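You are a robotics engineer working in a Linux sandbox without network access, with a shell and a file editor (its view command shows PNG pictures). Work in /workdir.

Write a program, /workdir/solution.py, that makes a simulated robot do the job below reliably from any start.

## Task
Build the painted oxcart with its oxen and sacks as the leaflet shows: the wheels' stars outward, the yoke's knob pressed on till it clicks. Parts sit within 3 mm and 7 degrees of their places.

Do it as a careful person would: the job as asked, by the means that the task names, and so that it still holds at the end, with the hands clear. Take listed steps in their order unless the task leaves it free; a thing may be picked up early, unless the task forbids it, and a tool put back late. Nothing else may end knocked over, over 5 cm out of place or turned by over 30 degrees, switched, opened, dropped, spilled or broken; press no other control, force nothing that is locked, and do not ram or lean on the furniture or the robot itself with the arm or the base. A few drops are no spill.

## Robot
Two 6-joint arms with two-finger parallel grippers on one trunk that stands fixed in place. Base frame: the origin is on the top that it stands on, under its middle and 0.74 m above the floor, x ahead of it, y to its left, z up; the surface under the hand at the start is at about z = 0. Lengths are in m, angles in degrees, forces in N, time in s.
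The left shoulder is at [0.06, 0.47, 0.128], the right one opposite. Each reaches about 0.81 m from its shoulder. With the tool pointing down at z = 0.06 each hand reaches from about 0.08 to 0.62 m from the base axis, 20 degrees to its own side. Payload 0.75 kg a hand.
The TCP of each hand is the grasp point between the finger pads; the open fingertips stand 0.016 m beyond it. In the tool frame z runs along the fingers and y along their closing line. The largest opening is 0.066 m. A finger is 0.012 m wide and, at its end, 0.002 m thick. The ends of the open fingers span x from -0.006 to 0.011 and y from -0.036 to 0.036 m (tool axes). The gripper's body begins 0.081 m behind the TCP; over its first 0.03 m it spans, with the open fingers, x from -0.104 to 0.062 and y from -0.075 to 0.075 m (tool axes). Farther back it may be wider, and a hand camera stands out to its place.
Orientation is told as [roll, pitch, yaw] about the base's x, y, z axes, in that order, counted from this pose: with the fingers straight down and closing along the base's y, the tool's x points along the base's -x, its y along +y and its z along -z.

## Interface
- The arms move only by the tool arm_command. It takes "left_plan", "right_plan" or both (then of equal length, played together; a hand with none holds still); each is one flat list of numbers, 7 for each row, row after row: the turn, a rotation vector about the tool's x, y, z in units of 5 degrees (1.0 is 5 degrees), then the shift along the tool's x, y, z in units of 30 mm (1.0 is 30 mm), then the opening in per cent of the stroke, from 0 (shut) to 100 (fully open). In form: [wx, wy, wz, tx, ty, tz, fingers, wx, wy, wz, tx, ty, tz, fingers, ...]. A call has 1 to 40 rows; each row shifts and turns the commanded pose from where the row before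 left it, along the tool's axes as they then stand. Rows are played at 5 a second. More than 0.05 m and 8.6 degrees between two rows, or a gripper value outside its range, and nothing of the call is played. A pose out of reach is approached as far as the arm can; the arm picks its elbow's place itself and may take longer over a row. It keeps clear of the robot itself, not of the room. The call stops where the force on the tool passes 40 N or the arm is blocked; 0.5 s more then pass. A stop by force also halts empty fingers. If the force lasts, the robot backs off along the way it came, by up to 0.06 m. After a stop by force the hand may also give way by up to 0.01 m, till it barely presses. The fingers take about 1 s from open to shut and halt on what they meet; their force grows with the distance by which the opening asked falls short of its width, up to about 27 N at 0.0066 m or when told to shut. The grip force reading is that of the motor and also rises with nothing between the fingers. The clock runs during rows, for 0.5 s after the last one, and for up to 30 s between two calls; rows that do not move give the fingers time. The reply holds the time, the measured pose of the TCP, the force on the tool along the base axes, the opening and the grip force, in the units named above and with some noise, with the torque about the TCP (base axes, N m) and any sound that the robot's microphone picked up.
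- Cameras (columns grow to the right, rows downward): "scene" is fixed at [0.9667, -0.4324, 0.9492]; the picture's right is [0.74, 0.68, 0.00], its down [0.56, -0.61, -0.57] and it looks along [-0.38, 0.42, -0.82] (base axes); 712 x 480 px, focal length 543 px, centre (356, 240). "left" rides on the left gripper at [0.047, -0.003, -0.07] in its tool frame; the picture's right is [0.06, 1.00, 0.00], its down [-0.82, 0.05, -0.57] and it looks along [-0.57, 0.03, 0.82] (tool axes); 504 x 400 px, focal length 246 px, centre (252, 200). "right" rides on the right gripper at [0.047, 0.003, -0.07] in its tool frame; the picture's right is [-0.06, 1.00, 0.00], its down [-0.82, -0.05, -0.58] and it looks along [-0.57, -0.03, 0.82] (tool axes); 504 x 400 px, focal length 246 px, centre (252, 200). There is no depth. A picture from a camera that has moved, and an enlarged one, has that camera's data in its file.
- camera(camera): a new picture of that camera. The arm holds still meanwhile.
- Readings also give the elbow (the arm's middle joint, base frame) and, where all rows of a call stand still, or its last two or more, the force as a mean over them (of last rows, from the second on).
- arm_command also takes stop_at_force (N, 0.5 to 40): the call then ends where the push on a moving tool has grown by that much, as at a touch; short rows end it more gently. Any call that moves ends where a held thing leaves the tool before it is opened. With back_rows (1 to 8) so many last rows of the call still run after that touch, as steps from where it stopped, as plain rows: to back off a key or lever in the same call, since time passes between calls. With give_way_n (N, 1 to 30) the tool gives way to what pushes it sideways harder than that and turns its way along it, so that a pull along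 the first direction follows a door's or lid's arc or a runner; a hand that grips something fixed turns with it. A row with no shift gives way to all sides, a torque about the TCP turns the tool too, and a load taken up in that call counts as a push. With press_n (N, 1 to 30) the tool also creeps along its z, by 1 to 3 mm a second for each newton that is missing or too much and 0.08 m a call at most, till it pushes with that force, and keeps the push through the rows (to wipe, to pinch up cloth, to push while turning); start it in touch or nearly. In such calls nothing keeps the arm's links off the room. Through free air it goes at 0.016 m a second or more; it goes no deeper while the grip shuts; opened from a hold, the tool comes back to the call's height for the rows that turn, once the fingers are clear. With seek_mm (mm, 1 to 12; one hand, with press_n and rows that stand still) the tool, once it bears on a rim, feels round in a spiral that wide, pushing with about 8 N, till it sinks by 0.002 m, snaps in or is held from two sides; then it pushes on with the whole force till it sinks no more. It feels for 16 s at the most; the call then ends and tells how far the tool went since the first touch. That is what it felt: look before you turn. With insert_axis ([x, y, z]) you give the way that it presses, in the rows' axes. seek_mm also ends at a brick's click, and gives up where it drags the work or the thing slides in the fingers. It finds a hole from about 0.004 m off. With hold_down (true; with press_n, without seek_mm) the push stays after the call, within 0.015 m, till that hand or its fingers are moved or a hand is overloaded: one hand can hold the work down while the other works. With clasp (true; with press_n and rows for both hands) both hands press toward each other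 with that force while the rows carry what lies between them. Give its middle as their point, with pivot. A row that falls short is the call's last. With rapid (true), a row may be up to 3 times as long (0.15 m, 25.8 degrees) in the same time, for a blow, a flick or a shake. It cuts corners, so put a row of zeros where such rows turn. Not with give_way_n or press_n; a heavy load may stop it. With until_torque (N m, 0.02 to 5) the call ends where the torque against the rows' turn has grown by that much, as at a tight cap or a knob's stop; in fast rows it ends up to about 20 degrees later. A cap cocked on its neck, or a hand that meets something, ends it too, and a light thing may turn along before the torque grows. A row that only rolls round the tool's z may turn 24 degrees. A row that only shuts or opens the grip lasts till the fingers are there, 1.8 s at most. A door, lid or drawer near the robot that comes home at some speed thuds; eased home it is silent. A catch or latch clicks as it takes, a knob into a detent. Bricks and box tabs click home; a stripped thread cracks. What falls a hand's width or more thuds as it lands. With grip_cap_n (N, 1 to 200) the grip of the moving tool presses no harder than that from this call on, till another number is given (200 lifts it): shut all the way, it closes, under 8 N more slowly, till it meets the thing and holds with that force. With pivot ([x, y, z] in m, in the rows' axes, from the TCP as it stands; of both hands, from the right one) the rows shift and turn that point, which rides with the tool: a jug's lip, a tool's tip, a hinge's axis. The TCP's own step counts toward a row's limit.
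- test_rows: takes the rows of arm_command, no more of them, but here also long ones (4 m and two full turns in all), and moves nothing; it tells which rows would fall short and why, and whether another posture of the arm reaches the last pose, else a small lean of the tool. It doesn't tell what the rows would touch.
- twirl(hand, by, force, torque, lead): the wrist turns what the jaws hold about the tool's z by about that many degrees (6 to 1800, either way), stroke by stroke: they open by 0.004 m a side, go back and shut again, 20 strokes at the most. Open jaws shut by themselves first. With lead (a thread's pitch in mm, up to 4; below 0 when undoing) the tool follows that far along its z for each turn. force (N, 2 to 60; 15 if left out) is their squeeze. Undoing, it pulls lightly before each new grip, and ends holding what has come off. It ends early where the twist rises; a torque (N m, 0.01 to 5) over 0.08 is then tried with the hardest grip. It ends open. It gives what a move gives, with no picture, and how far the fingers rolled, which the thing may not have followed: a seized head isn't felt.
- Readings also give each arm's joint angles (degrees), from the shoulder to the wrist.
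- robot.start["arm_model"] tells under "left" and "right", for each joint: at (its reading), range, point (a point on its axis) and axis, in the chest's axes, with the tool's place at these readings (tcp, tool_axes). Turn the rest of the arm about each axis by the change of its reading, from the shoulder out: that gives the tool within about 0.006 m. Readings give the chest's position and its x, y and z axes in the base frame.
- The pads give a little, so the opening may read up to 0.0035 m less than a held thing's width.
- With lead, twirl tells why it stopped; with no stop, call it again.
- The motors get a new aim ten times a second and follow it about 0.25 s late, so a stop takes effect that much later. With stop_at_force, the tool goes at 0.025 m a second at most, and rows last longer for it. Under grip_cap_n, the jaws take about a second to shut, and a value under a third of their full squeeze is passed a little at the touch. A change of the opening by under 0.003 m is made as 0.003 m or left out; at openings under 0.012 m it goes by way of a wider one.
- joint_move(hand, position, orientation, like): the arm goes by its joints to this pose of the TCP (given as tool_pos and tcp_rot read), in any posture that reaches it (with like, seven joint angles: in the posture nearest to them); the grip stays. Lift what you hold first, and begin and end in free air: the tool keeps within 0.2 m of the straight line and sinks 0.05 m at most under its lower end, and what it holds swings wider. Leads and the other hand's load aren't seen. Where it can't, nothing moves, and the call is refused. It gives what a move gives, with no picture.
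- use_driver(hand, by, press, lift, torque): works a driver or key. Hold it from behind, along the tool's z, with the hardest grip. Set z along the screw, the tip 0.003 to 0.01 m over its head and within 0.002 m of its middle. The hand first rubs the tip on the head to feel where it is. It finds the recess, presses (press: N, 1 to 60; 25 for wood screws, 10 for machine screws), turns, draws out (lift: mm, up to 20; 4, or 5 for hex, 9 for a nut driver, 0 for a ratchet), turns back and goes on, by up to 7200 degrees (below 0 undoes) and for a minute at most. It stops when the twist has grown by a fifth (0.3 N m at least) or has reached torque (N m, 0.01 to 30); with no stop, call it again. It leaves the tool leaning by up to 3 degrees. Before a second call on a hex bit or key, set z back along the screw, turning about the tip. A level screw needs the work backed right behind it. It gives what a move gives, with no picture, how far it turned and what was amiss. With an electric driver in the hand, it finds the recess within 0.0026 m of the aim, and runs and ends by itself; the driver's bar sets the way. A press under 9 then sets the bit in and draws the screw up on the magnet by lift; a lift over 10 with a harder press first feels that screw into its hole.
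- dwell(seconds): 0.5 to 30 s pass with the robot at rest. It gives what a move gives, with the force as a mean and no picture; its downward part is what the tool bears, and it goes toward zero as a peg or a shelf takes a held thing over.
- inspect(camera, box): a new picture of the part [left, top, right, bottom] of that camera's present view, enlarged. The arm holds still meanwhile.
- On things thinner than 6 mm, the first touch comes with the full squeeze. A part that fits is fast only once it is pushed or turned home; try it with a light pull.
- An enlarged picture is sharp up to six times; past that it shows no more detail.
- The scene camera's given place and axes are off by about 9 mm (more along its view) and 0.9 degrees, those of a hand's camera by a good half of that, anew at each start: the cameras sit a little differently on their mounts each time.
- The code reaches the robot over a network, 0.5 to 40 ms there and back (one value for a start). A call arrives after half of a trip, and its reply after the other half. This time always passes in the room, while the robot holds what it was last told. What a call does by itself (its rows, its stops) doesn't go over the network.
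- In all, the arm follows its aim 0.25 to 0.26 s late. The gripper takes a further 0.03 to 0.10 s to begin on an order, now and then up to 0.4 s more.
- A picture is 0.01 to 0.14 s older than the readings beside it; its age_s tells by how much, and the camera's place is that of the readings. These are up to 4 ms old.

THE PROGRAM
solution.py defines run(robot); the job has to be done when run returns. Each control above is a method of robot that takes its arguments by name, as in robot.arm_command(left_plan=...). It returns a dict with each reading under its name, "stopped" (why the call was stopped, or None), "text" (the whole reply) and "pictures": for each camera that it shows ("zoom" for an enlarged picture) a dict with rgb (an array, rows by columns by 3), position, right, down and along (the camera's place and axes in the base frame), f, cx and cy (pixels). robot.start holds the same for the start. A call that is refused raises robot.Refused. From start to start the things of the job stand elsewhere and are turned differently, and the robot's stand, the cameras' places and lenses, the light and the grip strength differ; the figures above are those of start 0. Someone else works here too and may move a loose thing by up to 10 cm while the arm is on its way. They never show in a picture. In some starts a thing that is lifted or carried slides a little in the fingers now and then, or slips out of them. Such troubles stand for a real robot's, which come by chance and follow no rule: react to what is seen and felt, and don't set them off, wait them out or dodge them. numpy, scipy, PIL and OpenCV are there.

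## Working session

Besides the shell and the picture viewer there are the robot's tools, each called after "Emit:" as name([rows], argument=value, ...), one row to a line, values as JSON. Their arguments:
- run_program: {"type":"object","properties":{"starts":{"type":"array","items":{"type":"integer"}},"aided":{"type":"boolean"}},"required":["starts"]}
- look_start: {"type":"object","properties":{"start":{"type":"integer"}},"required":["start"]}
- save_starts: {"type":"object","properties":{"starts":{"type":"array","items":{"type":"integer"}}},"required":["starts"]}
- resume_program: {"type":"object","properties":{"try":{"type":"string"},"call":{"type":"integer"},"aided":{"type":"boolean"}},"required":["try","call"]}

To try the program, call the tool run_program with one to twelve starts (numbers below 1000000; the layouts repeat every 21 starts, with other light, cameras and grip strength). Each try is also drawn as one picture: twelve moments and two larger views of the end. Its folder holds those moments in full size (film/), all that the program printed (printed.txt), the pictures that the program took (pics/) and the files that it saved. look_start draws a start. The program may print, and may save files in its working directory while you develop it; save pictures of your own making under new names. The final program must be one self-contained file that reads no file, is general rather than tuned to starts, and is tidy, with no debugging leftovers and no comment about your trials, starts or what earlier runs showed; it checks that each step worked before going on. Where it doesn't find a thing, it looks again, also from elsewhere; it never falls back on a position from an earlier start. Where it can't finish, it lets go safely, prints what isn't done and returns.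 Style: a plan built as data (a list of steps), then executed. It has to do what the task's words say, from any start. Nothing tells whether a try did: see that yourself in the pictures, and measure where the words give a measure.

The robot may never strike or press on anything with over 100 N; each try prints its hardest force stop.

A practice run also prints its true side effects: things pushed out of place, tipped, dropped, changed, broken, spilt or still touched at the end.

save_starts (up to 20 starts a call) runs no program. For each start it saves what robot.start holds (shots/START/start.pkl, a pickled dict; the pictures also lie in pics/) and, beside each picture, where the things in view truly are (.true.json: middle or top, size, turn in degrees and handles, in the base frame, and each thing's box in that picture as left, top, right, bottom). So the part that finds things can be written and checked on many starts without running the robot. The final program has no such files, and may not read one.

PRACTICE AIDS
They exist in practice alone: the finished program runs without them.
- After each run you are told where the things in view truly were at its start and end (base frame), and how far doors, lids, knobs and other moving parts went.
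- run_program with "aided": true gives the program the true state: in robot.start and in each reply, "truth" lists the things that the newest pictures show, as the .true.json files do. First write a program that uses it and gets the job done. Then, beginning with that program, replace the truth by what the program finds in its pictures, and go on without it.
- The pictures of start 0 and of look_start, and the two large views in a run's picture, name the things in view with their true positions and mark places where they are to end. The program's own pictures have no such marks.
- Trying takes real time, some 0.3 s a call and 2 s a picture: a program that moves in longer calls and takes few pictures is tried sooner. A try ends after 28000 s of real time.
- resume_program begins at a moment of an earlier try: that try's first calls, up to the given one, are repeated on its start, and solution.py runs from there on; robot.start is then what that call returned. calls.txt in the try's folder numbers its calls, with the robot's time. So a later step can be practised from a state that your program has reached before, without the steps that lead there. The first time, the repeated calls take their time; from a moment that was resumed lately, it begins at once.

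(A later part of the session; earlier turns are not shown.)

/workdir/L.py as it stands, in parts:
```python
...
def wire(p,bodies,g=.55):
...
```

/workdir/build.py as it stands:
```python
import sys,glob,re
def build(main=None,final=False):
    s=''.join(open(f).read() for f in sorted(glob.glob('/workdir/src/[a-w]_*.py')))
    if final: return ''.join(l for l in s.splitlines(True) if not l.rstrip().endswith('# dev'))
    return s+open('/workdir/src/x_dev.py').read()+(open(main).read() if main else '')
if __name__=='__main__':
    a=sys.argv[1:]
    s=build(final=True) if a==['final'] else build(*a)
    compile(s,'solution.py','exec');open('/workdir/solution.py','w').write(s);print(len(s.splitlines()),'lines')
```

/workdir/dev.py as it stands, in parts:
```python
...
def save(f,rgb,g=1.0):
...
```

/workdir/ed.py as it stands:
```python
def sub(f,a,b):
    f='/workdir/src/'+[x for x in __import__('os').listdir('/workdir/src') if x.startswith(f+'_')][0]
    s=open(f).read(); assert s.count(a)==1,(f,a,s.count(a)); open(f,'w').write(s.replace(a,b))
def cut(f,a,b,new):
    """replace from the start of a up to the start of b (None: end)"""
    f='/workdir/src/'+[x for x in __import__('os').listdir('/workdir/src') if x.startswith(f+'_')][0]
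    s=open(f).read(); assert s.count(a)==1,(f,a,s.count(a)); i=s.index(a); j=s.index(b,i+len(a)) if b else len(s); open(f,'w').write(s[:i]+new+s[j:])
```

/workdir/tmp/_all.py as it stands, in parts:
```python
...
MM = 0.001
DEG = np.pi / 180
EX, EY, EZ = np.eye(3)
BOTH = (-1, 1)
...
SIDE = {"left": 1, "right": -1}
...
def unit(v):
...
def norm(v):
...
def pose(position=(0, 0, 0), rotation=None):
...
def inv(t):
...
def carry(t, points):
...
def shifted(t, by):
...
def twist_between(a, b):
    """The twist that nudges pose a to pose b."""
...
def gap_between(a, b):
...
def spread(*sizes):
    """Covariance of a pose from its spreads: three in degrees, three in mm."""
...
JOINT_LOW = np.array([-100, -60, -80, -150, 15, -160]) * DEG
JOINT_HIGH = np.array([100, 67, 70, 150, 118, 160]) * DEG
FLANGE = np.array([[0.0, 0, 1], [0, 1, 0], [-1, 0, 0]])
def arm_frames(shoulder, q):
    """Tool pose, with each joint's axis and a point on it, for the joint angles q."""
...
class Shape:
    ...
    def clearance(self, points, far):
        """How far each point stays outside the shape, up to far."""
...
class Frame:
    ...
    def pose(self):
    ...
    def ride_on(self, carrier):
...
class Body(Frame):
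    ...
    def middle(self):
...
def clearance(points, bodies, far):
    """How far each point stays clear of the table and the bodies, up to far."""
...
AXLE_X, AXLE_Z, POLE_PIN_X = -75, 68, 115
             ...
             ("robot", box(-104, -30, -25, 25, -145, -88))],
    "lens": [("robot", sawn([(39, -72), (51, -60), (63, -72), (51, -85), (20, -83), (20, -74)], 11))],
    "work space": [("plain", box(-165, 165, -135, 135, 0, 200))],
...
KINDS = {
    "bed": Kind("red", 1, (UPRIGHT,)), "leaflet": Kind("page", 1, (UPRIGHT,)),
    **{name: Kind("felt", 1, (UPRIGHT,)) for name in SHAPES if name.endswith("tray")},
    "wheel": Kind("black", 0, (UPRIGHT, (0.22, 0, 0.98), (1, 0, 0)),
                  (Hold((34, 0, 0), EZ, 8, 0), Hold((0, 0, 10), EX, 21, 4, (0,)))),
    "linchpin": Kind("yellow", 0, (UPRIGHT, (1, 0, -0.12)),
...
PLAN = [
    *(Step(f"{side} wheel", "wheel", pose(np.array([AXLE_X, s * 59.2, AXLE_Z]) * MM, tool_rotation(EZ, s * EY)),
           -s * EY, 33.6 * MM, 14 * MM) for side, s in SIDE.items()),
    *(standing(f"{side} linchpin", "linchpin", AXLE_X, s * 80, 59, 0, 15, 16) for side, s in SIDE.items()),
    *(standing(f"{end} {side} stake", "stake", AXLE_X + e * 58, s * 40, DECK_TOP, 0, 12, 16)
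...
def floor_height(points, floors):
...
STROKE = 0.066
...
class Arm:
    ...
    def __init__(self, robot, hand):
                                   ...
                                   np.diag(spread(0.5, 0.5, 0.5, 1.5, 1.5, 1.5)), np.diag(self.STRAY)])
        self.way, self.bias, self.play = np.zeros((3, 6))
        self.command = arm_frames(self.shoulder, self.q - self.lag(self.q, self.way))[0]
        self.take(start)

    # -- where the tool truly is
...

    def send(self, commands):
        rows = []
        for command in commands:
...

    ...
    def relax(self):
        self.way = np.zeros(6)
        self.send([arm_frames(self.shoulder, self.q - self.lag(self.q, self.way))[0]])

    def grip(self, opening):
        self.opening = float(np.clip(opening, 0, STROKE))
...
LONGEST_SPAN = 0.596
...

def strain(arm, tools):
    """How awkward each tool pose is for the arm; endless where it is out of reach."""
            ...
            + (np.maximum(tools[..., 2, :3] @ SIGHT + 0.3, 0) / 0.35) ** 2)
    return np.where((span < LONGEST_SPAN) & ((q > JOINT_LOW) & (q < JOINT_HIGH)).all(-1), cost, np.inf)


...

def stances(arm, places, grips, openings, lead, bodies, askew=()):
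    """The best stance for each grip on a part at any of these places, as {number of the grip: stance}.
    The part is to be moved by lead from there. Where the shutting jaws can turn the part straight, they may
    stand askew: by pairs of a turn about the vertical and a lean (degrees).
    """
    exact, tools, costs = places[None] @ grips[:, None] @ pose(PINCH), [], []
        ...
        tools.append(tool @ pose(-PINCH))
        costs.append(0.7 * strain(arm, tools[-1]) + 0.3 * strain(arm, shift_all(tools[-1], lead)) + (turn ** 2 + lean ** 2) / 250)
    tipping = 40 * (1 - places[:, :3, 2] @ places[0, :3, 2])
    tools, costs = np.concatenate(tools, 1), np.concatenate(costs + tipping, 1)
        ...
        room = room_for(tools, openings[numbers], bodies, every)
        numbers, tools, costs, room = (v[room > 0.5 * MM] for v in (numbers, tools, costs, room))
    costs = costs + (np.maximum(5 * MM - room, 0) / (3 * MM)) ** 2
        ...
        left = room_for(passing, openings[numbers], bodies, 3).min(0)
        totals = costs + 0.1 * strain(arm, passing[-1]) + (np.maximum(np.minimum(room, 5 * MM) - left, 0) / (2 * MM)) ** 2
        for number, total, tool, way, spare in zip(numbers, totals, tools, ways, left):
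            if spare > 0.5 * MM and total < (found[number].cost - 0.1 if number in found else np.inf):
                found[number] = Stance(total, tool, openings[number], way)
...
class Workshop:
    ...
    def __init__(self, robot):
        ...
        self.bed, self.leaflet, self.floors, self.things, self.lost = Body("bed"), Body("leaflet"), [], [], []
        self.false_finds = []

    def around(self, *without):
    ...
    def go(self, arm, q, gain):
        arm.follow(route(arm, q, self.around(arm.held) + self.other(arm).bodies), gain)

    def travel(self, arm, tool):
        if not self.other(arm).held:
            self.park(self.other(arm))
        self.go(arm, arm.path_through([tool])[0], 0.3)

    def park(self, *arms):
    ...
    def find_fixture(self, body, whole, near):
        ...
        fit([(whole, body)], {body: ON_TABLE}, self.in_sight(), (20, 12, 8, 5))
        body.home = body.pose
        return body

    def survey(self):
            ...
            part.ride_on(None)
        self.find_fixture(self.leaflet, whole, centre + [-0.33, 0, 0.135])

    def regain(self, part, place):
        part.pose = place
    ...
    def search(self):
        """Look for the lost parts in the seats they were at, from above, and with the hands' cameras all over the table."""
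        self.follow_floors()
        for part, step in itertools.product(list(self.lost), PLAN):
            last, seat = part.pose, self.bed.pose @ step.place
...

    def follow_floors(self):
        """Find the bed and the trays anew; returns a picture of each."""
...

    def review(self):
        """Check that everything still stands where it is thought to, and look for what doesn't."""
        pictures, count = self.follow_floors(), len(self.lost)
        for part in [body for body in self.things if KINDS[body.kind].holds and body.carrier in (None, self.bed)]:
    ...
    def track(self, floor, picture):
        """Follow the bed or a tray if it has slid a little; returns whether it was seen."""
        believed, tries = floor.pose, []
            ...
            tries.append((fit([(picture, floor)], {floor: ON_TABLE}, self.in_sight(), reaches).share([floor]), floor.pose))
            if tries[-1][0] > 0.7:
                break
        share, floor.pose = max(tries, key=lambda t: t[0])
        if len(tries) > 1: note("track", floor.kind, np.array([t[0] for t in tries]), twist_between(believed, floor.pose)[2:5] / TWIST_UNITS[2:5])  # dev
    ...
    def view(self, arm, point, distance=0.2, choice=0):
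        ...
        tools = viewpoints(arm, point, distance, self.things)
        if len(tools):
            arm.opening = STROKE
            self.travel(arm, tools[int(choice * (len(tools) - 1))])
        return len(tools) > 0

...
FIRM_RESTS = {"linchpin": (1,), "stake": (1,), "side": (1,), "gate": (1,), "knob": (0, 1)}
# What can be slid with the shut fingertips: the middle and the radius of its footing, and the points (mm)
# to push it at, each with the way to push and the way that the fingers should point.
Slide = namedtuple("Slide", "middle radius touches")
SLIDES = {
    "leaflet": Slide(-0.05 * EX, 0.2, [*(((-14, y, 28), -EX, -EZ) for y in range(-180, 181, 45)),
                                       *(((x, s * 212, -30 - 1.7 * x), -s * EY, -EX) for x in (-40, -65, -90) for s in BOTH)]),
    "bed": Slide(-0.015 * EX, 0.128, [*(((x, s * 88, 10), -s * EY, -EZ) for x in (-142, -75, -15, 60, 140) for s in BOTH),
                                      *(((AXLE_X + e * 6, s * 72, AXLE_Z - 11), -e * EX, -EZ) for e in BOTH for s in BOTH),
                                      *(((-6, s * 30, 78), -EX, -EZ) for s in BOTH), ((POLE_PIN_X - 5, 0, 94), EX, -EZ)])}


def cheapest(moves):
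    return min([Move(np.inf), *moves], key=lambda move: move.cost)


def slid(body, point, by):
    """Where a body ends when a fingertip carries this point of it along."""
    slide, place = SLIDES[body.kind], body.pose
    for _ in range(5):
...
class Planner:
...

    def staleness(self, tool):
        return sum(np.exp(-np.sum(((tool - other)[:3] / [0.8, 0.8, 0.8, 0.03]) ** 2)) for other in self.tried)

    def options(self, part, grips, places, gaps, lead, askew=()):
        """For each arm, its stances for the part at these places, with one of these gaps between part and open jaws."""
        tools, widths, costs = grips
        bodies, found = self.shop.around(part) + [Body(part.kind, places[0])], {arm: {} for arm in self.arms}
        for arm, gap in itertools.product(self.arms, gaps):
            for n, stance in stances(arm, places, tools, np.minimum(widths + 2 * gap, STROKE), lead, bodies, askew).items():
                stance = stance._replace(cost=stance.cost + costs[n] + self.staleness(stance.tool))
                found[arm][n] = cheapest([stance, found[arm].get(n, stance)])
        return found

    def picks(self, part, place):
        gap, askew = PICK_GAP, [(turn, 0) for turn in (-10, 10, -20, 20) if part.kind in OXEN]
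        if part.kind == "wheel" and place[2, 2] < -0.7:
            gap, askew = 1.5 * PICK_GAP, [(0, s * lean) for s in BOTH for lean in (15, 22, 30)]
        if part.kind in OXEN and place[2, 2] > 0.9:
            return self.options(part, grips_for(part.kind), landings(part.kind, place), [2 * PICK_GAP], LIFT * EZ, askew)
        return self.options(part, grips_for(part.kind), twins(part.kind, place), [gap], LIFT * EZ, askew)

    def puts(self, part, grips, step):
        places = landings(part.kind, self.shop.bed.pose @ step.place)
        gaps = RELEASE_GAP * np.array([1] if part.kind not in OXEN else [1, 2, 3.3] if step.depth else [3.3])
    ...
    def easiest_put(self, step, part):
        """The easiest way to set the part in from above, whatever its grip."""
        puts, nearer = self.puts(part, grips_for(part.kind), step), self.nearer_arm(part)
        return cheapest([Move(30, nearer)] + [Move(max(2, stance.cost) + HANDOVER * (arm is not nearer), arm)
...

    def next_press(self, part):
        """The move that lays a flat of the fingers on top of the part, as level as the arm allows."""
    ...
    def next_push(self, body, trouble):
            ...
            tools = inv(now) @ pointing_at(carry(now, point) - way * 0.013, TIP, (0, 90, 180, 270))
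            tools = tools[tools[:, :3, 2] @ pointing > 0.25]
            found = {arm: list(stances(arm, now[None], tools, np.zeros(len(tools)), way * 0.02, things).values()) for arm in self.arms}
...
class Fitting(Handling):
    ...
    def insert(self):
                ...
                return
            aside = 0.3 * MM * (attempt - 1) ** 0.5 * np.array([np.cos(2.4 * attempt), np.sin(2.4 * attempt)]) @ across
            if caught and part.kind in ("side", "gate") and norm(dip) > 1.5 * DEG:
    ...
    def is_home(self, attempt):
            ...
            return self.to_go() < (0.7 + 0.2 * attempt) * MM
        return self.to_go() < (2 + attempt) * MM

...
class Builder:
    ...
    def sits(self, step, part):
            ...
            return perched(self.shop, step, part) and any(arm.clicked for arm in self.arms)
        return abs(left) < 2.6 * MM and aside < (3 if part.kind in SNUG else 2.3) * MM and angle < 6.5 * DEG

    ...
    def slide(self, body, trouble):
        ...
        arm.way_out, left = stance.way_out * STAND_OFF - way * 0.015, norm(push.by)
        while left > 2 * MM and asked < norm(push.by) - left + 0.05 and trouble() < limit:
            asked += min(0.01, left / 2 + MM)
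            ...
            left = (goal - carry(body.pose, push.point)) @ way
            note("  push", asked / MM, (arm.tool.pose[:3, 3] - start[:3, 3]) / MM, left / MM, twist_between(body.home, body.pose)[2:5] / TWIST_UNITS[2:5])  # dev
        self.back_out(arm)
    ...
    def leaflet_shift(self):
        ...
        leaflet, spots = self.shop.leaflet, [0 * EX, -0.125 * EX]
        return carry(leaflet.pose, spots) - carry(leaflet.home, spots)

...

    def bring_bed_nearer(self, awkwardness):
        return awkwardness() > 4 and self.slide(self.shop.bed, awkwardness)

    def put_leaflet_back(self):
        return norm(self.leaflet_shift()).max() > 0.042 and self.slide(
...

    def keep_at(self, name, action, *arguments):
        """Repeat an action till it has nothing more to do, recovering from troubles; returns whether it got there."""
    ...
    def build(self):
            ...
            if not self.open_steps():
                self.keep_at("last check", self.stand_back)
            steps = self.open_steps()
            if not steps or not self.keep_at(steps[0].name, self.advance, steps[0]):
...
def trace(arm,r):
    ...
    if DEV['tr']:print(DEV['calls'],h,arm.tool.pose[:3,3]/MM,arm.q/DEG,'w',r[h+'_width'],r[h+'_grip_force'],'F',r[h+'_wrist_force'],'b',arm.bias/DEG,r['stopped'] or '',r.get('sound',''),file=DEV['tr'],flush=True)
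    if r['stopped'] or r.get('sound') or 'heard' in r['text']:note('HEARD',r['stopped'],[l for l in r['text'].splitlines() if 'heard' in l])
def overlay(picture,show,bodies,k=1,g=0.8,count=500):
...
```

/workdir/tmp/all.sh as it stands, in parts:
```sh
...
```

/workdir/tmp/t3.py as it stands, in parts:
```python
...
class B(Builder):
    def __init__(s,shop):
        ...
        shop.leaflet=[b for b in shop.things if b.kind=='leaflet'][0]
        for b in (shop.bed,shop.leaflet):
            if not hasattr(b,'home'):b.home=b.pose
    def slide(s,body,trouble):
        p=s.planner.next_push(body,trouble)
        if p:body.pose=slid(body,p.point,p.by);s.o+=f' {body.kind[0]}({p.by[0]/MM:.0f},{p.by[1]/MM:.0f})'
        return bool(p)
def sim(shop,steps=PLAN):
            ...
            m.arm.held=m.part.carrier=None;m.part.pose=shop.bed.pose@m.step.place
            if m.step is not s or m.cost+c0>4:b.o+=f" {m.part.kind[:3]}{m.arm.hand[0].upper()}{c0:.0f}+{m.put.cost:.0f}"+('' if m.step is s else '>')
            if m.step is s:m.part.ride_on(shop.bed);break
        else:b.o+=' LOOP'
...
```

View /workdir/tmp/m1.png

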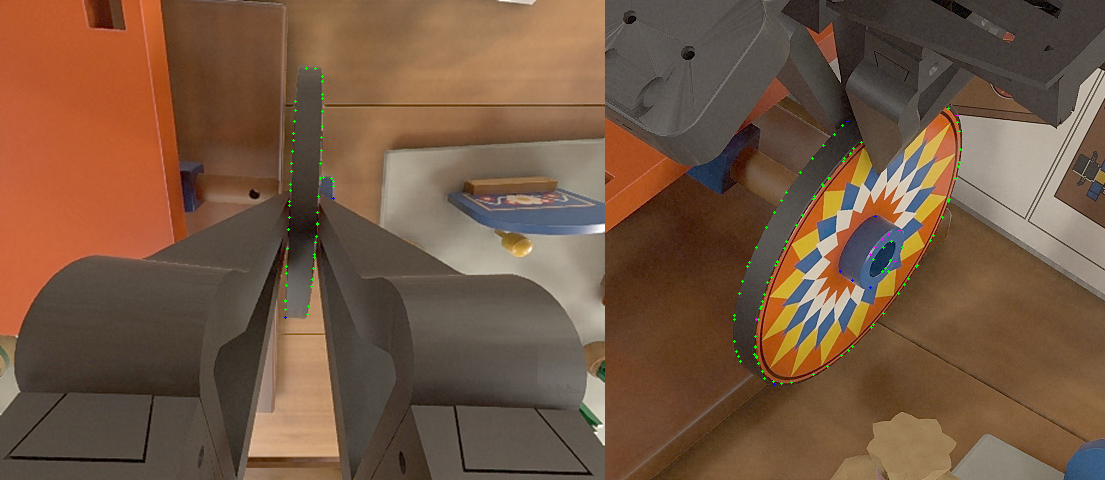

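```bash
cd /workdir && for s in 9 16; do echo == $s; awk '/! push/{if(l)print "    ->",l; l=""; p=/leaflet/; if(p)print substr($0,1,86)} p&&/   push/{n=split($0,a,"[");l=a[n]} END{if(l)print "    ->",l}' runs/032_start$s/out.txt | paste - - ; done
```

```text
== 9
[147 172] ! push leaflet left [-40. 212.  38.] [  1.47 -59.98   0.  ] 33.05 [-0.37 -0.	    ->  -2.4   -7.28 -61.61]
[173 196] ! push leaflet left [-14.  90.  28.] [-25.     0.44  -0.  ] 30.29 [-0.08  0.	    ->   0.67 -26.89 -58.27]
[2311 2478] ! push leaflet right [ -65.  -212.    80.5] [-2.17 59.96 -0.  ] 14.32 [-0.	    ->  -0.3  -43.88 -59.03]
[2321 2491] ! push leaflet right [ -90. -212.  123.] [-1.16 59.99 -0.  ] 20.43 [-0.37 	    ->  -0.69 -50.44   1.21]
== 16
[116 130] ! push leaflet left [-14. -90.  28.] [-32.71  -4.34  -0.  ] 29.7 [-0.15 -0.2	    ->  -3.89 -24.61  -8.13]
[137 147] ! push leaflet left [-40. 212.  38.] [  3.83 -59.88   0.01] 26.17 [-0.37 -0.	    ->  -4.94 -31.05 -41.64]
[158 167] ! push leaflet left [-90. 212. 123.] [  1.5  -32.97   0.01] 25.45 [-0.24 -0.	    ->  -4.89 -30.67 -74.75]
[179 184] ! push leaflet left [-90. 212. 123.] [  1.16 -24.97   0.01] 25.23 [-0.24 -0.	    ->  -4.89 -30.78 -98.14]
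[198 197] ! push leaflet left [-90. 212. 123.] [  1.16 -24.97   0.01] 25.3 [-0.24 -0.4	    ->   -4.95  -30.78 -122.11]
[2137 1922] ! push leaflet right [ -65.  -212.    80.5] [-4.09 89.91 -0.05] 24.19 [-0.	    ->  -3.83 -46.92 -31.49]
[2167 1947] ! push leaflet right [ -90. -212.  123.] [-1.62 24.95 -0.02] 23.92 [-0.37 	    ->  -3.96 -49.89  -8.24]
```

```bash
cd /workdir && ./G 32 9 2311 2340 | cut -c1-150 | head -14; ./G 32 16 2137 2156 | cut -c1-150 | head -8; cat > tmp/s6.py <<'E'
from L import *
o=[]
for f in ('runs/032_start9/look257.pkl','runs/032_start9/look258.pkl'):
    shop,arm,P,marks,parts,tr=load(f);o.append(wire(P[1],[shop.leaflet]))
save('tmp/m1.png',np.hstack(o))
E
./py tmp/s6.py
```

```text
[2311 2478] look256 right dtool [-0.08 -0.01 -0.03 0.04 0.09 -0.18] share 0.66 0.91 yoke 0.89/0.75
[2311 2478] left at [-0.32 -0.13 -0.19 1.33 0.23 0.89]
[2311 2478] ! push leaflet right [ -65. -212. 80.5] [-2.17 59.96 -0. ] 14.32 [-0.37 0.31 -0.87] [-0.67 0.56 0.48]
[2314 2482] look257 right dtool [-0.02 0.01 -0.1 -0.05 -0.08 0.67] share 0.87 0.93
[2319 2487] track leaflet [0.41 0.97] [ -0.97 -16.99 -0.76]
[2319 2487] push 10.0 [-0.33 9.76 0.32] 59.01 [ -0.3 -43.88 -59.03]
[2321 2491] ! push leaflet right [ -90. -212. 123.] [-1.16 59.99 -0. ] 20.43 [-0.37 0.31 -0.87] [-0.67 0.56 0.48]
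[2324 2493] look258 right dtool [-0.28 0.05 0.09 -0.2 0.09 -0.34] share 0.78 0.91
[2329 2498] push 10.0 [1.27 9.14 0.22] 57.87 [ -0.34 -44.05 -56.96]
[2331 2499] push 20.0 [ 0.47 19.12 0.14] 58.09 [ -0.47 -45.05 -57.41]
[2333 2500] track leaflet [0.44 0.45 0.97] [ 0.07 -1.04 20.26]
[2333 2500] push 30.0 [ 1.37 29.53 0.73] 37.94 [ -0.4 -46.09 -37.15]
[2335 2502] push 40.0 [ 1.37 39.5 0.77] 37.95 [ -0.47 -46.88 -37.3 ]
[2337 2503] track leaflet [0.48 0.48 0.97] [ 0. -1.1 19.83]
[2137 1922] ! push leaflet right [ -65. -212. 80.5] [-4.09 89.91 -0.05] 24.19 [-0.37 0.31 -0.87] [-0.67 0.56 0.48]
[2140 1927] look236 right dtool [-0.17 -0.03 -0.02 0.72 -0.27 -0.42] share 0.71 0.82
[2145 1932] push 10.0 [-1.18 8.98 -0.76] 88.89 [ -4.92 -30.93 -120.98]
[2147 1933] push 20.0 [-1.28 18.82 -1.25] 87.73 [ -4.86 -31.89 -119.8 ]
[2149 1934] track leaflet [0.54 0.57 0.96] [ 0.17 -1.98 17.95]
[2149 1934] push 30.0 [-1.19 28.45 -1.49] 69.9 [ -4.69 -33.87 -101.85]
[2151 1936] push 40.0 [-1.5 39.47 -0.38] 67.87 [ -4.59 -35.28 -99.77]
[2153 1937] track leaflet [0.55 0.67 0.96] [ 0.14 -1.99 17.59]
```

View /workdir/tmp/m1.png

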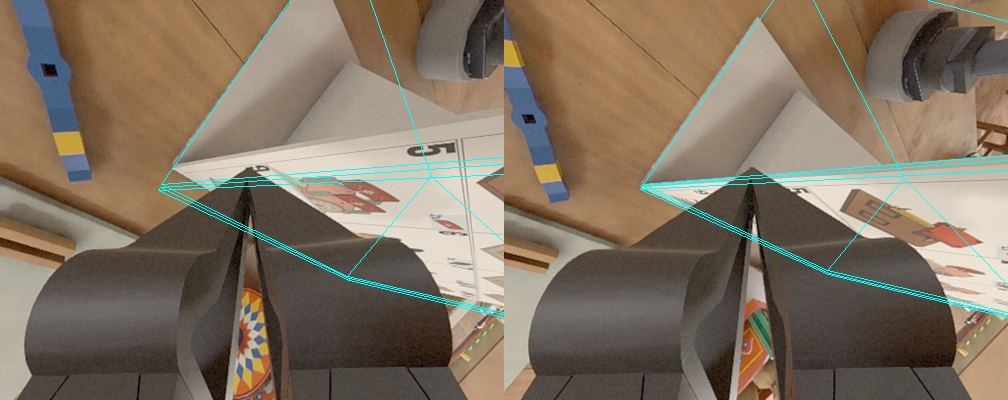

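```bash
cd /workdir && cat > tmp/p1.py <<'E'
from ed import *
sub('a',"[100, 67, 70, 150, 118, 160]","[100, 67, 52, 150, 118, 160]")
sub('c',"(63, -72), (51, -85), (20, -83)","(63, -72), (65, -86), (20, -83)")
sub('c',"s * 59.2, AXLE_Z]) * MM","s * 59.2, AXLE_Z + 0.8]) * MM")
# arm: resync
sub('f','''        self.way, self.bias, self.play = np.zeros((3, 6))
        self.command = arm_frames(self.shoulder, self.q - self.lag(self.q, self.way))[0]
        self.take(start)
''','''        self.way = np.zeros(6)
        self.start_afresh()
        self.take(start)
''')
sub('f','''    def send(self, commands):
''','''    def start_afresh(self):
        """Rows count from the robot's last command, which isn't told: work it out from where the free arm stands."""
        self.bias, self.play = np.zeros((2, 6))
        self.command = arm_frames(self.shoulder, self.q - self.lag(self.q, self.way))[0]

    def send(self, commands):
''')
sub('h','''        arm.follow(route(arm, q, self.around(arm.held) + self.other(arm).bodies), gain)
''','''        arm.follow(route(arm, q, self.around(arm.held) + self.other(arm).bodies), gain)
        distance, angle = gap_between(arm.tool.pose, arm.tool_at(q))
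        if distance > 0.012 or angle > 3 * DEG: note("! journey miss", distance / MM, angle / DEG, (arm.q - q) / DEG, arm.bias / DEG)  # dev
        if distance > 0.025 or angle > 6 * DEG:
            arm.start_afresh()
            raise Trouble(f"the {arm.hand} arm didn't get where it was sent")
''')
sub('h','''        if len(tools):
            arm.opening = STROKE
''','''        if len(tools):
            self.park(self.other(arm))
            arm.opening = STROKE
''')
# leaflet followed in every review; homes set by the survey
sub('h','''        body.home = body.pose
        return body
''','''        return body
''')
sub('h','''        self.find_fixture(self.leaflet, whole, centre + [-0.33, 0, 0.135])
''','''        self.find_fixture(self.leaflet, whole, centre + [-0.33, 0, 0.135])
        self.homes = {body: body.pose for body in (*self.floors, self.leaflet)}
''')
sub('h','''        self.false_finds = []
''','''        self.homes, self.false_finds = {}, []
''')
cut('h','    def follow_floors(self):','    def review','''    def follow_fixtures(self):
        """Find the bed, the trays and the leaflet anew; returns a picture of each."""
        pictures = [self.overview(body) for body in self.homes]
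        for body, picture in zip(self.homes, pictures):
            if not self.track(body, picture):
                self.park(*self.arms.values())
                if not self.track(body, self.overview(body)):
                    self.track(self.find_fixture(body, self.shoot("scene"), body.middle), self.overview(body))
        return pictures

''')
sub('h','        self.follow_floors()\n        for part, step','        self.follow_fixtures()\n        for part, step')
sub('h','self.follow_floors(), len','self.follow_fixtures(), len')
sub('h','"""Follow the bed or a tray if it has slid a little;','"""Follow the bed, a tray or the leaflet if it has slid a little;')
sub('h',"if tries[-1][0] > 0.7:\n                break\n        share","if tries[-1][0] > (0.85 if floor is self.leaflet else 0.7):\n                break\n        share")
# slack for a part that is already in the hand
sub('g','def strain(arm, tools):','def strain(arm, tools, slack=0.0):')
sub('g','(span < LONGEST_SPAN) &','(span < LONGEST_SPAN + slack) &')
sub('g','lead, bodies, askew=()):','lead, bodies, askew=(), slack=0.0):')
sub('g','''by pairs of a turn about the vertical and a lean (degrees).
''','''by pairs of a turn about the vertical and a lean (degrees). The margins are cut by slack.
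''')
sub('g','''        costs.append(0.7 * strain(arm, tools[-1]) + 0.3 * strain(arm, shift_all(tools[-1], lead)) + (turn ** 2 + lean ** 2) / 250)
''','''        costs.append(0.7 * strain(arm, tools[-1], slack) + 0.3 * strain(arm, shift_all(tools[-1], lead), slack)
                     + (turn ** 2 + lean ** 2) / 250)
''')
sub('g','(v[room > 0.5 * MM] for','(v[room + slack > 0.5 * MM] for')
sub('g','''        totals = costs + 0.1 * strain(arm, passing[-1]) + (np.maximum(np.minimum(room, 5 * MM) - left, 0) / (2 * MM)) ** 2
''','''        narrowing = np.maximum(np.minimum(room, 5 * MM) - left, 0)
        totals = costs + 0.1 * strain(arm, passing[-1], slack) + (narrowing / (2 * MM)) ** 2
''')
sub('g','if spare > 0.5 * MM and','if spare + slack > 0.5 * MM and')
cut('i','    def staleness(self, tool):','    def picks(','''    def staleness(self, tool):
        return 3 * sum(np.exp(-np.sum(((tool - other)[:3] / [0.8, 0.8, 0.8, 0.03]) ** 2)) for other in self.tried)

    def options(self, part, grips, places, gaps, lead, askew=()):
        """For each arm, its stances for the part at these places, with one of these gaps between part and open jaws."""
        (tools, widths, costs), others = grips, self.shop.around(part)
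        bodies, found = others + [Body(part.kind, places[0])], {arm: {} for arm in self.arms}
        slack = 2.5 * MM * any(arm.held is part and len(tools) == 1 for arm in self.arms)
        for arm, gap in itertools.product(self.arms, gaps):
            openings = np.minimum(widths + 2 * gap, STROKE)
            reachable = stances(arm, places, tools, openings, lead, bodies, askew, slack)
            if not reachable:
                continue
            numbers, standing_at = list(reachable), np.array([stance.tool for stance in reachable.values()])
            shut = [room_for(shift_all(standing_at, lead * share), widths[numbers], others, 2) for share in np.linspace(0, 1, 5)]
            half_shut = room_for(standing_at, (widths + openings)[numbers] / 2, others, 2)
            for (n, stance), room in zip(reachable.items(), np.min([*shut, half_shut], 0)):
                if room + slack > 0:
                    cost = stance.cost + costs[n] + self.staleness(stance.tool) + (max(3 * MM - room, 0) / (2 * MM)) ** 2
                    found[arm][n] = cheapest([stance._replace(cost=cost), found[arm].get(n, Move(np.inf))])
        return found

''')
cut('i','        puts, nearer = self.puts(part, grips_for(part.kind), step), self.nearer_arm(part)','    def next_press','''        puts, goal = self.puts(part, grips_for(part.kind), step), Body(part.kind, step.place, self.shop.bed)
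        nearest = self.nearer_arm(goal)
        out_of_reach = Move(20 + 100 * max(norm(goal.middle - nearest.shoulder) - 0.6, 0), nearest)
        return cheapest([out_of_reach] + [Move(max(2, stance.cost) + HANDOVER * (arm is not self.nearer_arm(part)), arm)
                                          for arm in puts for stance in puts[arm].values() if stance.tool[2, 2] < -0.33])

''')
cut('i','# What can be slid with','def cheapest','''# What can be slid with the shut fingertips: the middle and the radius of its footing, and the points (mm)
# to push it at, each with the way to push and the ways that the fingers should point.
Slide = namedtuple("Slide", "middle radius touches")
Touch = namedtuple("Touch", "point way pointing", defaults=([-EZ],))
SLIDES = {
    "leaflet": Slide(-0.05 * EX, 0.2, [
        *(Touch((-14, y, 28), -EX) for y in range(-180, 181, 45)),
        *(Touch((x, s * 212, -30 - 1.7 * x), unit([ahead, -s, 0]), [-1.1 * EX, -0.62 * s * EY])
          for x in (-40, -65, -90) for s in BOTH for ahead in (0, 0.25))]),
    "bed": Slide(-0.015 * EX, 0.128, [
        *(Touch((x, s * 88, 10), -s * EY) for x in (-142, -75, -15, 60, 140) for s in BOTH),
        *(Touch((AXLE_X + e * 6, s * 72, AXLE_Z - 11), -e * EX) for e in BOTH for s in BOTH),
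        *(Touch((-6, s * 30, 78), -EX) for s in BOTH), Touch((POLE_PIN_X - 5, 0, 94), EX)]),
    **{hand + " tray": Slide(np.array([0.085, -0.035 * s, 0]), 0.12, [Touch((105, -y * s, 19), s * EY) for y in (3.4, 63.4)])
       for hand, s in SIDE.items()}}


''')
sub('i','tools = tools[tools[:, :3, 2] @ pointing > 0.25]','tools = tools[(tools[:, :3, 2] @ np.transpose(pointing) > 0.25).all(1)]')
sub('j','aside = 0.3 * MM * (attempt - 1)','aside = 0.4 * MM * (attempt - 1)')
sub('j','return self.to_go() < (2 + attempt) * MM','return self.to_go() < min((2 + 2 * attempt) * MM, max(8 * MM, 0.35 * self.step.depth))')
sub('k','aside < (3 if part.kind in SNUG else 2.3) * MM and angle < 6.5 * DEG','aside < (1.9 if part.kind == "sack" else 3) * MM and angle < 6.5 * DEG')
sub('k','''and trouble() < limit:''','''and (body is shop.bed or trouble() < limit):''')
sub('k','twist_between(body.home, body.pose)','twist_between(shop.homes[body], body.pose)')
sub('k','carry(leaflet.home, spots)','carry(self.shop.homes[leaflet], spots)')
cut('k','    def bring_bed_nearer','    def put_leaflet_back','''    def widen_lane(self, tray):
        """Ease a tray that hems the bed in a little outward, with all that lies on it."""
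        def hemming():
            too_far = max(gap_between(self.shop.homes[tray], tray.pose)[0] - 0.035, 0)
            return 2000 * too_far + 150 * max(0.31 - abs(tray.pose[1, 3]), 0)

        load = [part for part in self.shop.loose_parts() if floor_height(part.middle, [tray])]
        for part in load:
            part.ride_on(tray)
        try:
            return self.slide(tray, hemming)
        finally:
            for part in load:
                part.ride_on(None)

    def bring_bed_nearer(self, awkwardness):
        """Slide the bed to where the work is less awkward; a loaded one less readily, as the sacks creep."""
        now = awkwardness()
        if now > (6 if "front sack" in self.placed else 4) and self.slide(self.shop.bed, awkwardness):
            return True
        return now > 8 and any(self.widen_lane(tray) for tray in self.shop.floors[1:])

''')
sub('k','''    def keep_at(self''','''    def check_sacks(self):
        """Measure the sacks anew; one that has crept from its place counts as not done."""
        self.shop.review()
        for step in PLAN:
            sack = self.placed[step.name]
            if step.kind == "sack" and sack.carrier is self.shop.bed:
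                arm = self.planner.nearer_arm(sack)
                if self.shop.view(arm, sack.middle, 0.16):
                    self.shop.look(arm, sack, spread(1, 1, 1, 5, 5, 0.5))
                    note("! sack", sack.local[:3, 3] / MM)  # dev
                if not self.sits(step, sack):
                    sack.ride_on(None)

    def keep_at(self''')
sub('k','''                self.keep_at("last check", self.stand_back)
''','''                self.keep_at("last check", self.check_sacks)
                self.keep_at("last check", self.stand_back)
''')
sub('x',"    if r['stopped'] or r.get('sound')","    odd=[l for l in r['text'].splitlines() if not l.startswith(('t:','left_','right_','chest','heard','truth'))]\n    if odd and odd!=DEV.get('odd'):DEV['odd']=odd;note('TEXT',str(odd)[:200])\n    if r['stopped'] or r.get('sound')")
E
./py tmp/p1.py && python3 - <<'E'
s=open('/workdir/tmp/t3.py').read()
s=s.replace("""        for b in (shop.bed,shop.leaflet):
            if not hasattr(b,'home'):b.home=b.pose
""","""        shop.homes={b:b.pose for b in (*shop.floors,shop.leaflet)};s.placed={}
""").replace("{body.kind[0]}(","{body.kind.split()[-1][0]}(").replace("m.part.ride_on(shop.bed);break","m.part.ride_on(shop.bed);b.placed[s.name]=m.part;break").replace("m.cost+c0>4","m.cost+c0>6")
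open('/workdir/tmp/t3.py','w').write(s)
E
sh tmp/all.sh tmp/t3.py
```

```text
Still running in the background as job /tmp/bash_jobs.1000/2f00345d900e (pid 3606).
```

```bash
cd /workdir && W=200 ./S 32 11 | grep -a "gate"; W=200 ./S 32 16 | grep -a "knob\|yoke"; W=200 ./S 32 13 | grep -a "side" | head -5;  W=200 ./S 32 8 | grep -a "side" | head -5
```

```text
1232 L119 PUT front gate L 1.44: 0.6 => 0d -0.2 -0.4 -0.1
1307 L127 PUT rear gate R 1.09: 7.1 12.7 16.1 22.0 26.1 32.3 35.6 2.1 => 1d -0.8 -0.2 -0.1
1757 L192 PUT yoke HAND R 15.87:
1780 L195 PUT yoke HAND L 10.72:
1801 L198 PUT yoke R 2.57: 3.1 1.9 => 1d 0.0 -0.3 0.2
1878 L206 PUT knob STOP knob L 7.53: 1.3 => 4d -1.4 1.3 -2.1
1932 L213 PUT knob STOP knob L 8.04: -20.2 <1958 L217 ! lost knob> <1958 L217 TROUBLE the knob isn't where it should be>
1975 L218 GET knob STOP knob L 10.32:
1996 L221 PUT knob STOP knob L 8.8: 1.0 => 1d 0.8 2.2 0.7
2050 L228 PUT knob L 3.15: 1.7 => 4d 0.5 0.0 1.8
2097 L233 PRESS knob right 1.28 529.06: <2126 L235 HEARD None ['heard: snap']> <2126 L235 ! pressed 14 True [1.56 1.2 -1.36] [-2. -2.3 31. ]> <pleaflet> <pleaflet> <2188 L237 end 3882.67>
984 L92 PUT left side R 5.06: 16.3 15.9 16.3 16.4 15.2 15.8 15.4 15.8 15.7 17.2 19.1 21.7 <1198 L107 TROUBLE the side doesn't go in>
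1203 L107 PUT left side R 5.84: 15.9 15.4 15.6 15.3 15.5 18.0 15.4 17.1 22.4 15.5 17.5 15.2 <1467 L121 TROUBLE the side doesn't go in>
1472 L121 PUT left side R 6.84: 15.5 14.9 16.4 20.3 19.8 23.7 15.3 18.4 23.6 28.1 15.2 19.6 <1670 L135 TROUBLE the side doesn't go in>
1675 L135 PUT left side R 7.99: 15.1 17.2 16.2 14.4 14.9 14.9 14.2 17.1 14.6 14.1 14.8 14.5 <1839 L149 TROUBLE the side doesn't go in>
1844 L149 PUT left side R 8.95: 15.0 16.1 14.6 13.9 14.5 14.3 17.6 23.1 24.8 31.9 40.1 51.7 <2046 L163 TROUBLE the side doesn't go in>
894 L94 PUT left side HAND R 21.15:
920 L97 PUT left side HAND L 11.09:
941 L100 PUT left side R 3.18: 24.3 23.7 23.4 23.2 22.9 23.2 23.3 23.1 23.6 23.2 23.6 25.1 <1161 L115 TROUBLE the side doesn't go in>
1166 L115 PUT left side R 4.64: 24.2 23.4 23.3 23.1 23.3 23.1 28.0 23.0 28.2 23.1 28.5 23.7 <1385 L130 TROUBLE the side doesn't go in>
1390 L130 PUT left side R 5.72: 24.0 23.2 23.5 23.0 23.6 23.3 22.9 23.7 23.1 23.1 23.0 22.9 <1554 L144 TROUBLE the side doesn't go in>
```

```bash
cd /workdir && cat /tmp/bash_jobs.1000/2f00345d900e/stdout | cut -c1-260; ./G 32 11 1307 1500 ' try ' | cut -c1-135;  ./G 32 16 1932 1958 'try|look|catch' | cut -c1-150
```

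```text
0  H8 sacR0+1> l(-33,-2) b(-60,1) b(-12,-1) whiR5+4 yokR5+3 lf28 38
1  l(3,-90) l(-25,-0) b(-90,3) b(-12,-1) whiR0+0> yokR2+4 knoL1+0> l(-2,90) lf23 53
2  l(-33,-1) b(-60,3) whiR2+0> b(3,-50) lf28 30
3  H9 blaR0+0> l(-33,-3) b(-75,-2) [right linchpin:X] whiR1+0> b(3,33) blaR3+3> knoL4+0> lf28 86
4  l(-1,-50) l(-25,1) b(-60,3) b(-25,-1) blaL1+0> l(1,50) lf24 34
5  l(-33,-0) b(-60,6) gatR2+4 b(-5,-50) blaL1+0> lf28 65
6  l(-25,1) b(-75,-1) b(-25,3) blaL2+0> knoL1+0> lf25 34
7  l(-33,1) l(2,-40) b(-60,2) whiR7+2 blaL1+0> yokR0+0> yokR5+3 l(8,39) lf24 61
8  l(-1,-90) l(-25,1) l(0,-25) b(-33,1) whiR1+0> b(3,-40) b(-0,-25) blaL2+4 [yoke:X] l(0,90) lf34 73
9  l(2,-60) l(-25,-0) b(-25,2) b(-40,6) b(-6,-90) whiR2+0> b(6,90) blaL4+4 b(-6,-90) yokR5+5 b(6,90) knoL5+0> l(13,58) lf14 77
10  l(-0,-90) l(-25,0) b(-60,-4) b(-12,1) whiR2+0> blaL3+0> l(1,90) lf18 32
11  l(-2,-90) l(-3,-90) l(-25,1) b(-60,-1) H8 H8 b(7,49) t(-0,-40) H8 whiL0+0> H15 blaL5+1 H13 l(-1,90) l(3,90) lf18 122
12  l(1,-75) l(-25,0) b(-75,-2) b(-4,-40) whiR1+1> knoL2+0> l(0,75) lf19 45
13  l(-9,-90) l(-33,3) l(-0,-25) b(-38,13) b(-19,-57) b(-12,1) b(7,60) b(1,-75) sidL5+3 b(-1,90) b(-12,-0) gatL3+3 b(2,-40) b(2,-50) b(-11,49) l(1,90) lf35 104
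14  l(-33,1) l(1,-40) b(-49,-10) b(-8,39) b(-25,-3) blaL0+0> knoL0+0> l(-0,40) lf25 55
15  l(-33,-1) b(-60,6) whiR5+2 yokR6+2 knoL2+0> lf28 54
16  l(-33,-4) l(4,-60) b(-90,0) whiR1+0> blaL0+0> b(6,-40) yokR5+4 knoL3+3 l(-4,60) lf23 67
17  l(-33,-1) b(-60,-3) yokR4+4 lf28 24
19  l(-39,-8) l(5,-50) b(-89,11) b(2,-50) [right linchpin:X] whiR9+0> whiR1+5 blaL1+0> b(-2,60) yokR7+5 knoL1+0> l(8,49) lf17 79
[1346 1175] try 1 7.09 [1.99 4.3 0.01] [ 1.48 -0.42 -1.27] in hand [-0.19 -0.98 1.13 -0.92 0.02 -0.29]
[1360 1186] try 2 12.72 [ 0.29 -0.33 -0. ] [ 0.59 -0.44 0.16] in hand [ 0.12 -1.04 1.01 -0.94 -0.14 -0.31]
[1376 1199] try 3 16.15 [0.63 2.23 0. ] [0.37 0.05 0.01] in hand [-0.13 -0.7 0.99 -0.6 0.16 -0.21]
[1389 1209] try 4 22.0 [0.29 1.36 0. ] [-0.15 -0.19 0.14] in hand [-0.39 -0.35 0.73 -0.11 0.5 -0.02]
[1401 1218] try 5 26.12 [0.05 1.55 0. ] [0.31 0.12 0.23] in hand [-0.63 -0.05 0.58 0.19 0.76 0.05]
[1411 1226] try 6 32.34 [1.23 3.56 0. ] [0.68 0.1 0.13] in hand [-0.91 -0.04 0.76 -0.09 0.9 0.01]
[1427 1239] try 7 35.56 [0.22 0.32 0. ] [ 0.15 -0.44 -0.12] in hand [-0.75 0.08 0.67 0.23 0.83 0.02]
[1472 1278] try 8 2.13 [0.74 1.06 0. ] [ 1.41 0.09 -0.86] in hand [-0.52 -1.27 1.28 -1.05 0.43 -0.57]
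[1932 1715] catch up [ 71. 53. 53. -18. 6. -4. 4. -14. 19. -1. -22. 86. -40. 38. -52. 17.]
[1932 1715] look213 left dtool [ 0.06 -0.17 -0.04 0.36 0.1 -0.16] share 0.89 0.84 knob 0.70/0.85
[1937 1725] catch up [ 39. 28. 14. 15. 32. 31. -12. -1. -15. -21. -14. -32. -12. 4. -15. 26.]
[1937 1725] look214 left dtool [ 0.3 -0.29 0.15 -0.26 0.72 -0.36] share 0.83 0.83 knob 0.52/0.00
[1945 1732] catch up [ 29. 20. 18. 22. 17. 20. -12. 10. -16. 1. -21. 16. -83. 29. -13. -14.]
[1945 1732] look215 left dtool [ 0.01 -0.1 -0.05 0.49 0.34 -0.1 ] share 0.88 0.84 knob 0.63/0.00
[1949 1732] catch up [ 67. 50. 39. 34. 31. -27. 2. -14. -41. -69. -99. 11. 1. 35. 21. 29.]
[1949 1732] look216 left dtool [-0.02 -0.02 -0.03 0.03 0.1 -0.07] share 0.9 0.84 knob 0.65/0.00
[1949 1732] try 1 -20.21 [-3.13 5.78 0.01] [-0.8 35.59 10.24] in hand [ 5.86 31.43 -7.93 -13.26 5.53 22.4 ]
[1958 1741] catch up [ 11. -52. -97. -115. -120. -115. -115. -132. -117. -115. -121. -91. -83. -119. -124. -167.]
[1958 1741] look217 left dtool [-0.06 -0.02 -0.07 -0.24 0.04 -0.14] share 0.91 0.84 knob 0.02/0.00
```

```bash
cd /workdir && (./py tmp/t9.py "3:right linchpin" "19:right linchpin" "11:white ox" > tmp/o1.txt 2>&1 & ./py tmp/t9.py "8:yoke" > tmp/o2.txt 2>&1; wait; cat tmp/o1.txt tmp/o2.txt | cut -c1-200)
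```

```text
 H9 blaR0+0> l(-33,-3) b(-75,-2)
3:right linchpin [ 0.44 -0.04  0.  ] -6 [array([  0.72, -20.79,  -2.57]), array([ 16.29, -17.4 ,  -1.92])]
linchpin [ 355. -400.   12.] [-0.58  0.8   0.12]
    pick left 0 
    pick right 0 
    put left 0 
    put right 63 47:0.5 7:0.5 8:0.7 46:0.7 48:0.7 6:0.7 5:0.8 49:0.8 [ 0.03  0.34 -0.94]
inf None None
 l(-39,-8) l(5,-50) b(-89,11) b(2,-50)
19:right linchpin [ 0.46  0.03 -0.  ] 2 [array([15.25, 15.87,  0.99]), array([-7.55, 10.24, -0.05])]
linchpin [ 558.81 -350.34   10.3 ] [0.02 0.01 1.  ]
    pick left 0 
    pick right 0 
    put left 0 
    put right 63 47:0.6 7:0.6 8:0.7 46:0.7 48:0.8 6:0.8 5:0.8 49:0.8 [-0.01  0.34 -0.94]
inf None None
 l(-2,-90) l(-3,-90) l(-25,1) b(-60,-1) H8 H8
11:white ox [0.49 0.1  0.  ] -8 [array([-10.39,  12.4 ,  -1.23]), array([-17.16,   1.82,  -0.35])]
white ox [ 673.89 -100.64   10.91] [-0.  0.  1.]
    pick left 0 
    pick right 26 516:5.7 515:6.2 605:6.5 608:6.9 606:7.2 603:7.2 513:7.2 602:7.7 [ 0.44  0.75 -0.49]
    put left 0 
    put right 5 753:5.0 904:5.3 907:5.4 756:5.4 901:7.5 [ 0.31  0.92 -0.24]
14.074081793427847 right None
 l(-1,-90) l(-25,1) l(0,-25) b(-33,1) whiR1+0> b(3,-40) b(-0,-25) blaL2+4
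8:yoke [ 0.41  0.01 -0.  ] -177 [array([-2.7 ,  3.28, -0.91]), array([10.17,  3.59,  2.09])]
yoke [ 285.69 -392.12    1.53] [-0.58 -0.03  0.81]
    pick left 0 
    pick right 0 
    put left 301 192:0.5 78:0.5 75:0.9 195:0.9 449:0.9 377:0.9 186:1.1 84:1.1 [ 0.01 -0.17 -0.98]
    put right 305 78:0.5 192:0.5 81:0.8 189:0.8 248:0.9 316:0.9 75:0.9 195:0.9 [-0.01  0.17 -0.98]
inf None None
```

```bash
cd /workdir && cat > tmp/b4.py <<'E'
from L import *
for f,k in ((3,'linchpin'),(19,'linchpin'),(8,'yoke')):
    shop=load(f'tmp/lay{f}.pkl')[0];P=Planner(shop);shop.things=[b for b in shop.things if b.kind!='wheel' and (f!=8 or b.kind=='yoke' or not KINDS[b.kind].holds)]
    p=min([p for p in shop.loose_parts() if p.kind==k],key=lambda p:p.middle[1]);arm=shop.arms['right'];g=grips_for(k)
    print(f,p.middle,sorted([(round(float(b.shape.clearance(carry(inv(b.pose),p.middle)[None],.1)[0]*1000)),b.kind) for b in shop.around(p)])[:3])
    for lim in (52,56,60,70):
        JOINT_HIGH[2]=lim*DEG
        s=stances(arm,twins(k,p.pose),g[0],g[1]+2*PICK_GAP,LIFT*EZ,shop.things)
        print('  ',lim,len(s),[(round(s[n].cost,1),s[n].tool[:3,2],room_for(np.array([shifted(s[n].tool,LIFT*EZ*t) for t in (0,.5,1)]),g[1][n],shop.around(p))/MM) for n in few_best(s,1)],len(P.picks(p,p.pose)[arm]))
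E
./py tmp/b4.py; grep -a -n "" runs/032_start15/trace.txt | awk -F'[][]' '{split($4,q," "); if(q[3]>50) print}' | cut -c1-175 | sed -n '1,16p'
```

```text
3 [ 0.35 -0.39  0.01] [(16, 'right tray'), (34, 'side'), (100, 'bed')]
   52 75 [(np.float64(0.1), array([-0.07,  0.1 , -0.99]), array([6.9, 6.9, 6.9]))] 75
   56 75 [(np.float64(0.1), array([-0.07,  0.1 , -0.99]), array([6.9, 6.9, 6.9]))] 75
   60 75 [(np.float64(0.1), array([-0.07,  0.1 , -0.99]), array([6.9, 6.9, 6.9]))] 75
   70 75 [(np.float64(0.1), array([-0.07,  0.1 , -0.99]), array([6.9, 6.9, 6.9]))] 75
19 [ 0.56 -0.35  0.03] [(-3, 'right tray'), (49, 'yoke'), (52, 'stake')]
   52 52 [(np.float64(0.2), array([ 0.15,  0.01, -0.99]), array([-0.7,  6.9,  6.9]))] 0
   56 52 [(np.float64(0.2), array([ 0.15,  0.01, -0.99]), array([-0.7,  6.9,  6.9]))] 0
   60 52 [(np.float64(0.2), array([ 0.15,  0.01, -0.99]), array([-0.7,  6.9,  6.9]))] 0
   70 52 [(np.float64(0.2), array([ 0.15,  0.01, -0.99]), array([-0.7,  6.9,  6.9]))] 0
8 [ 0.28 -0.39  0.01] [(15, 'right tray'), (100, 'bed'), (100, 'leaflet')]
   52 0 [] 0
   56 0 [] 0
   60 0 [] 0
   70 2 [(np.float64(2.4), array([ 0.51, -0.15, -0.85]), array([4.26, 6.9 , 6.9 ]))] 2
820:1591 right [ 255.26 -401.45   69.19] [ 65.77  -9.96  62.9  -57.2   66.73 146.46] w 0.027 0.1 F [2.4, 2.1, 5.0] b [-0.26 -0.23  0.05  1.16  0.14 -0.92]  
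821:1595 right [ 259.04 -405.08   55.51] [ 63.86  -7.08  63.69 -58.76  63.72 148.28] w 0.027 0.0 F [-0.7, 2.9, 4.5] b [-0.23 -0.42  0.04  0.96  0.09 -0.73]  
822:1596 right [ 261.92 -409.64   43.98] [ 62.68  -4.09  64.79 -61.64  61.49 150.78] w 0.027 0.1 F [-0.2, 3.8, 5.6] b [-0.24 -0.65 -0.12  0.57  0.08 -0.34]  
823:1600 right [ 262.31 -409.65   42.73] [ 62.47  -3.85  64.83 -61.79  61.12 151.03] w 0.027 0.2 F [0.2, 3.7, 5.0] b [-0.02 -0.92 -0.17  0.18  0.32 -0.08]  
824:1601 right [ 263.72 -411.46   43.15] [ 62.29  -3.82  65.27 -62.87  61.12 151.49] w 0.027 0.0 F [1.5, 6.1, 3.2] b [ 0.37 -1.31 -0.48  0.57  0.71 -0.47]  
825:1602 right [ 264.01 -412.53   44.11] [ 62.05  -4.09  65.28 -62.79  61.27 151.23] w 0.027 0.0 F [-0.3, 2.1, 4.9] b [ 0.76 -1.7  -0.73  0.96  1.1  -0.86]  
826:1603 right [ 264.83 -413.13   44.88] [ 61.8   -4.48  65.48 -63.19  61.1  151.12] w 0.027 0.1 F [0.7, 3.9, 5.0] b [ 1.15 -2.09 -0.97  1.35  1.49 -1.25]  
827:1604 right [ 265.06 -414.78   46.5 ] [ 61.86  -5.13  66.07 -63.92  61.18 151.48] w 0.027 0.1 F [0.4, 3.9, 6.2] b [ 1.54 -2.48 -1.13  1.74  1.88 -1.64]  
828:1605 right [ 269.98 -409.69   46.88] [ 61.2   -4.4   64.93 -64.42  60.82 152.13] w 0.027 0.0 F [-4.9, -6.7, 2.9] b [ 1.93 -2.5  -1.07  2.07  2.27 -2.03]  
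829:1606 right [ 270.1  -409.97   46.6 ] [ 61.04  -4.43  64.95 -64.43  60.68 151.97] w 0.0 24.7 F [-4.6, -3.9, -0.6] b [ 2.32 -2.5  -1.44  2.21  2.5  -2.42]  
830:1607 right [ 270.1  -409.97   46.6 ] [ 61.04  -4.43  64.95 -64.43  60.68 151.97] w 0.027 0.0 F [-0.1, -2.9, 0.4] b [ 2.32 -2.5  -1.44  2.21  2.5  -2.42]  
831:1608 right [ 271.17 -407.13   69.29] [ 63.08  -9.07  64.65 -64.12  64.8  149.48] w 0.027 0.2 F [1.4, -2.3, -8.0] b [ 2.32 -2.5  -1.44  2.21  2.5  -2.42]  
832:1609 right [ 255.07 -387.43  139.27] [ 72.88 -20.45  58.58 -58.02  80.48 139.88] w 0.027 0.1 F [2.0, -0.2, -8.0] b [ 2.32 -2.5  -1.44  2.21  2.5  -2.42]  
861:1674 right [ 301.49 -418.49   96.18] [ 44.87 -11.18  50.07 -47.55  65.97 133.05] w 0.0331 0.1 F [8.1, 6.7, -1.1] b [ 2.5  -2.5  -0.29  2.5   2.5  -1.06]  
862:1678 right [ 301.8  -424.08   79.76] [ 43.51  -9.18  51.88 -48.49  62.9  134.63] w 0.0331 0.1 F [0.4, 2.0, 4.7] b [ 2.5  -2.5  -0.49  2.3   2.5  -1.13]  
863:1679 right [ 300.17 -430.22   62.4 ] [ 42.17  -6.69  53.49 -49.48  59.96 137.04] w 0.0331 0.1 F [1.0, 1.8, 5.8] b [ 2.5  -2.5  -0.88  1.98  2.5  -1.41]  
```

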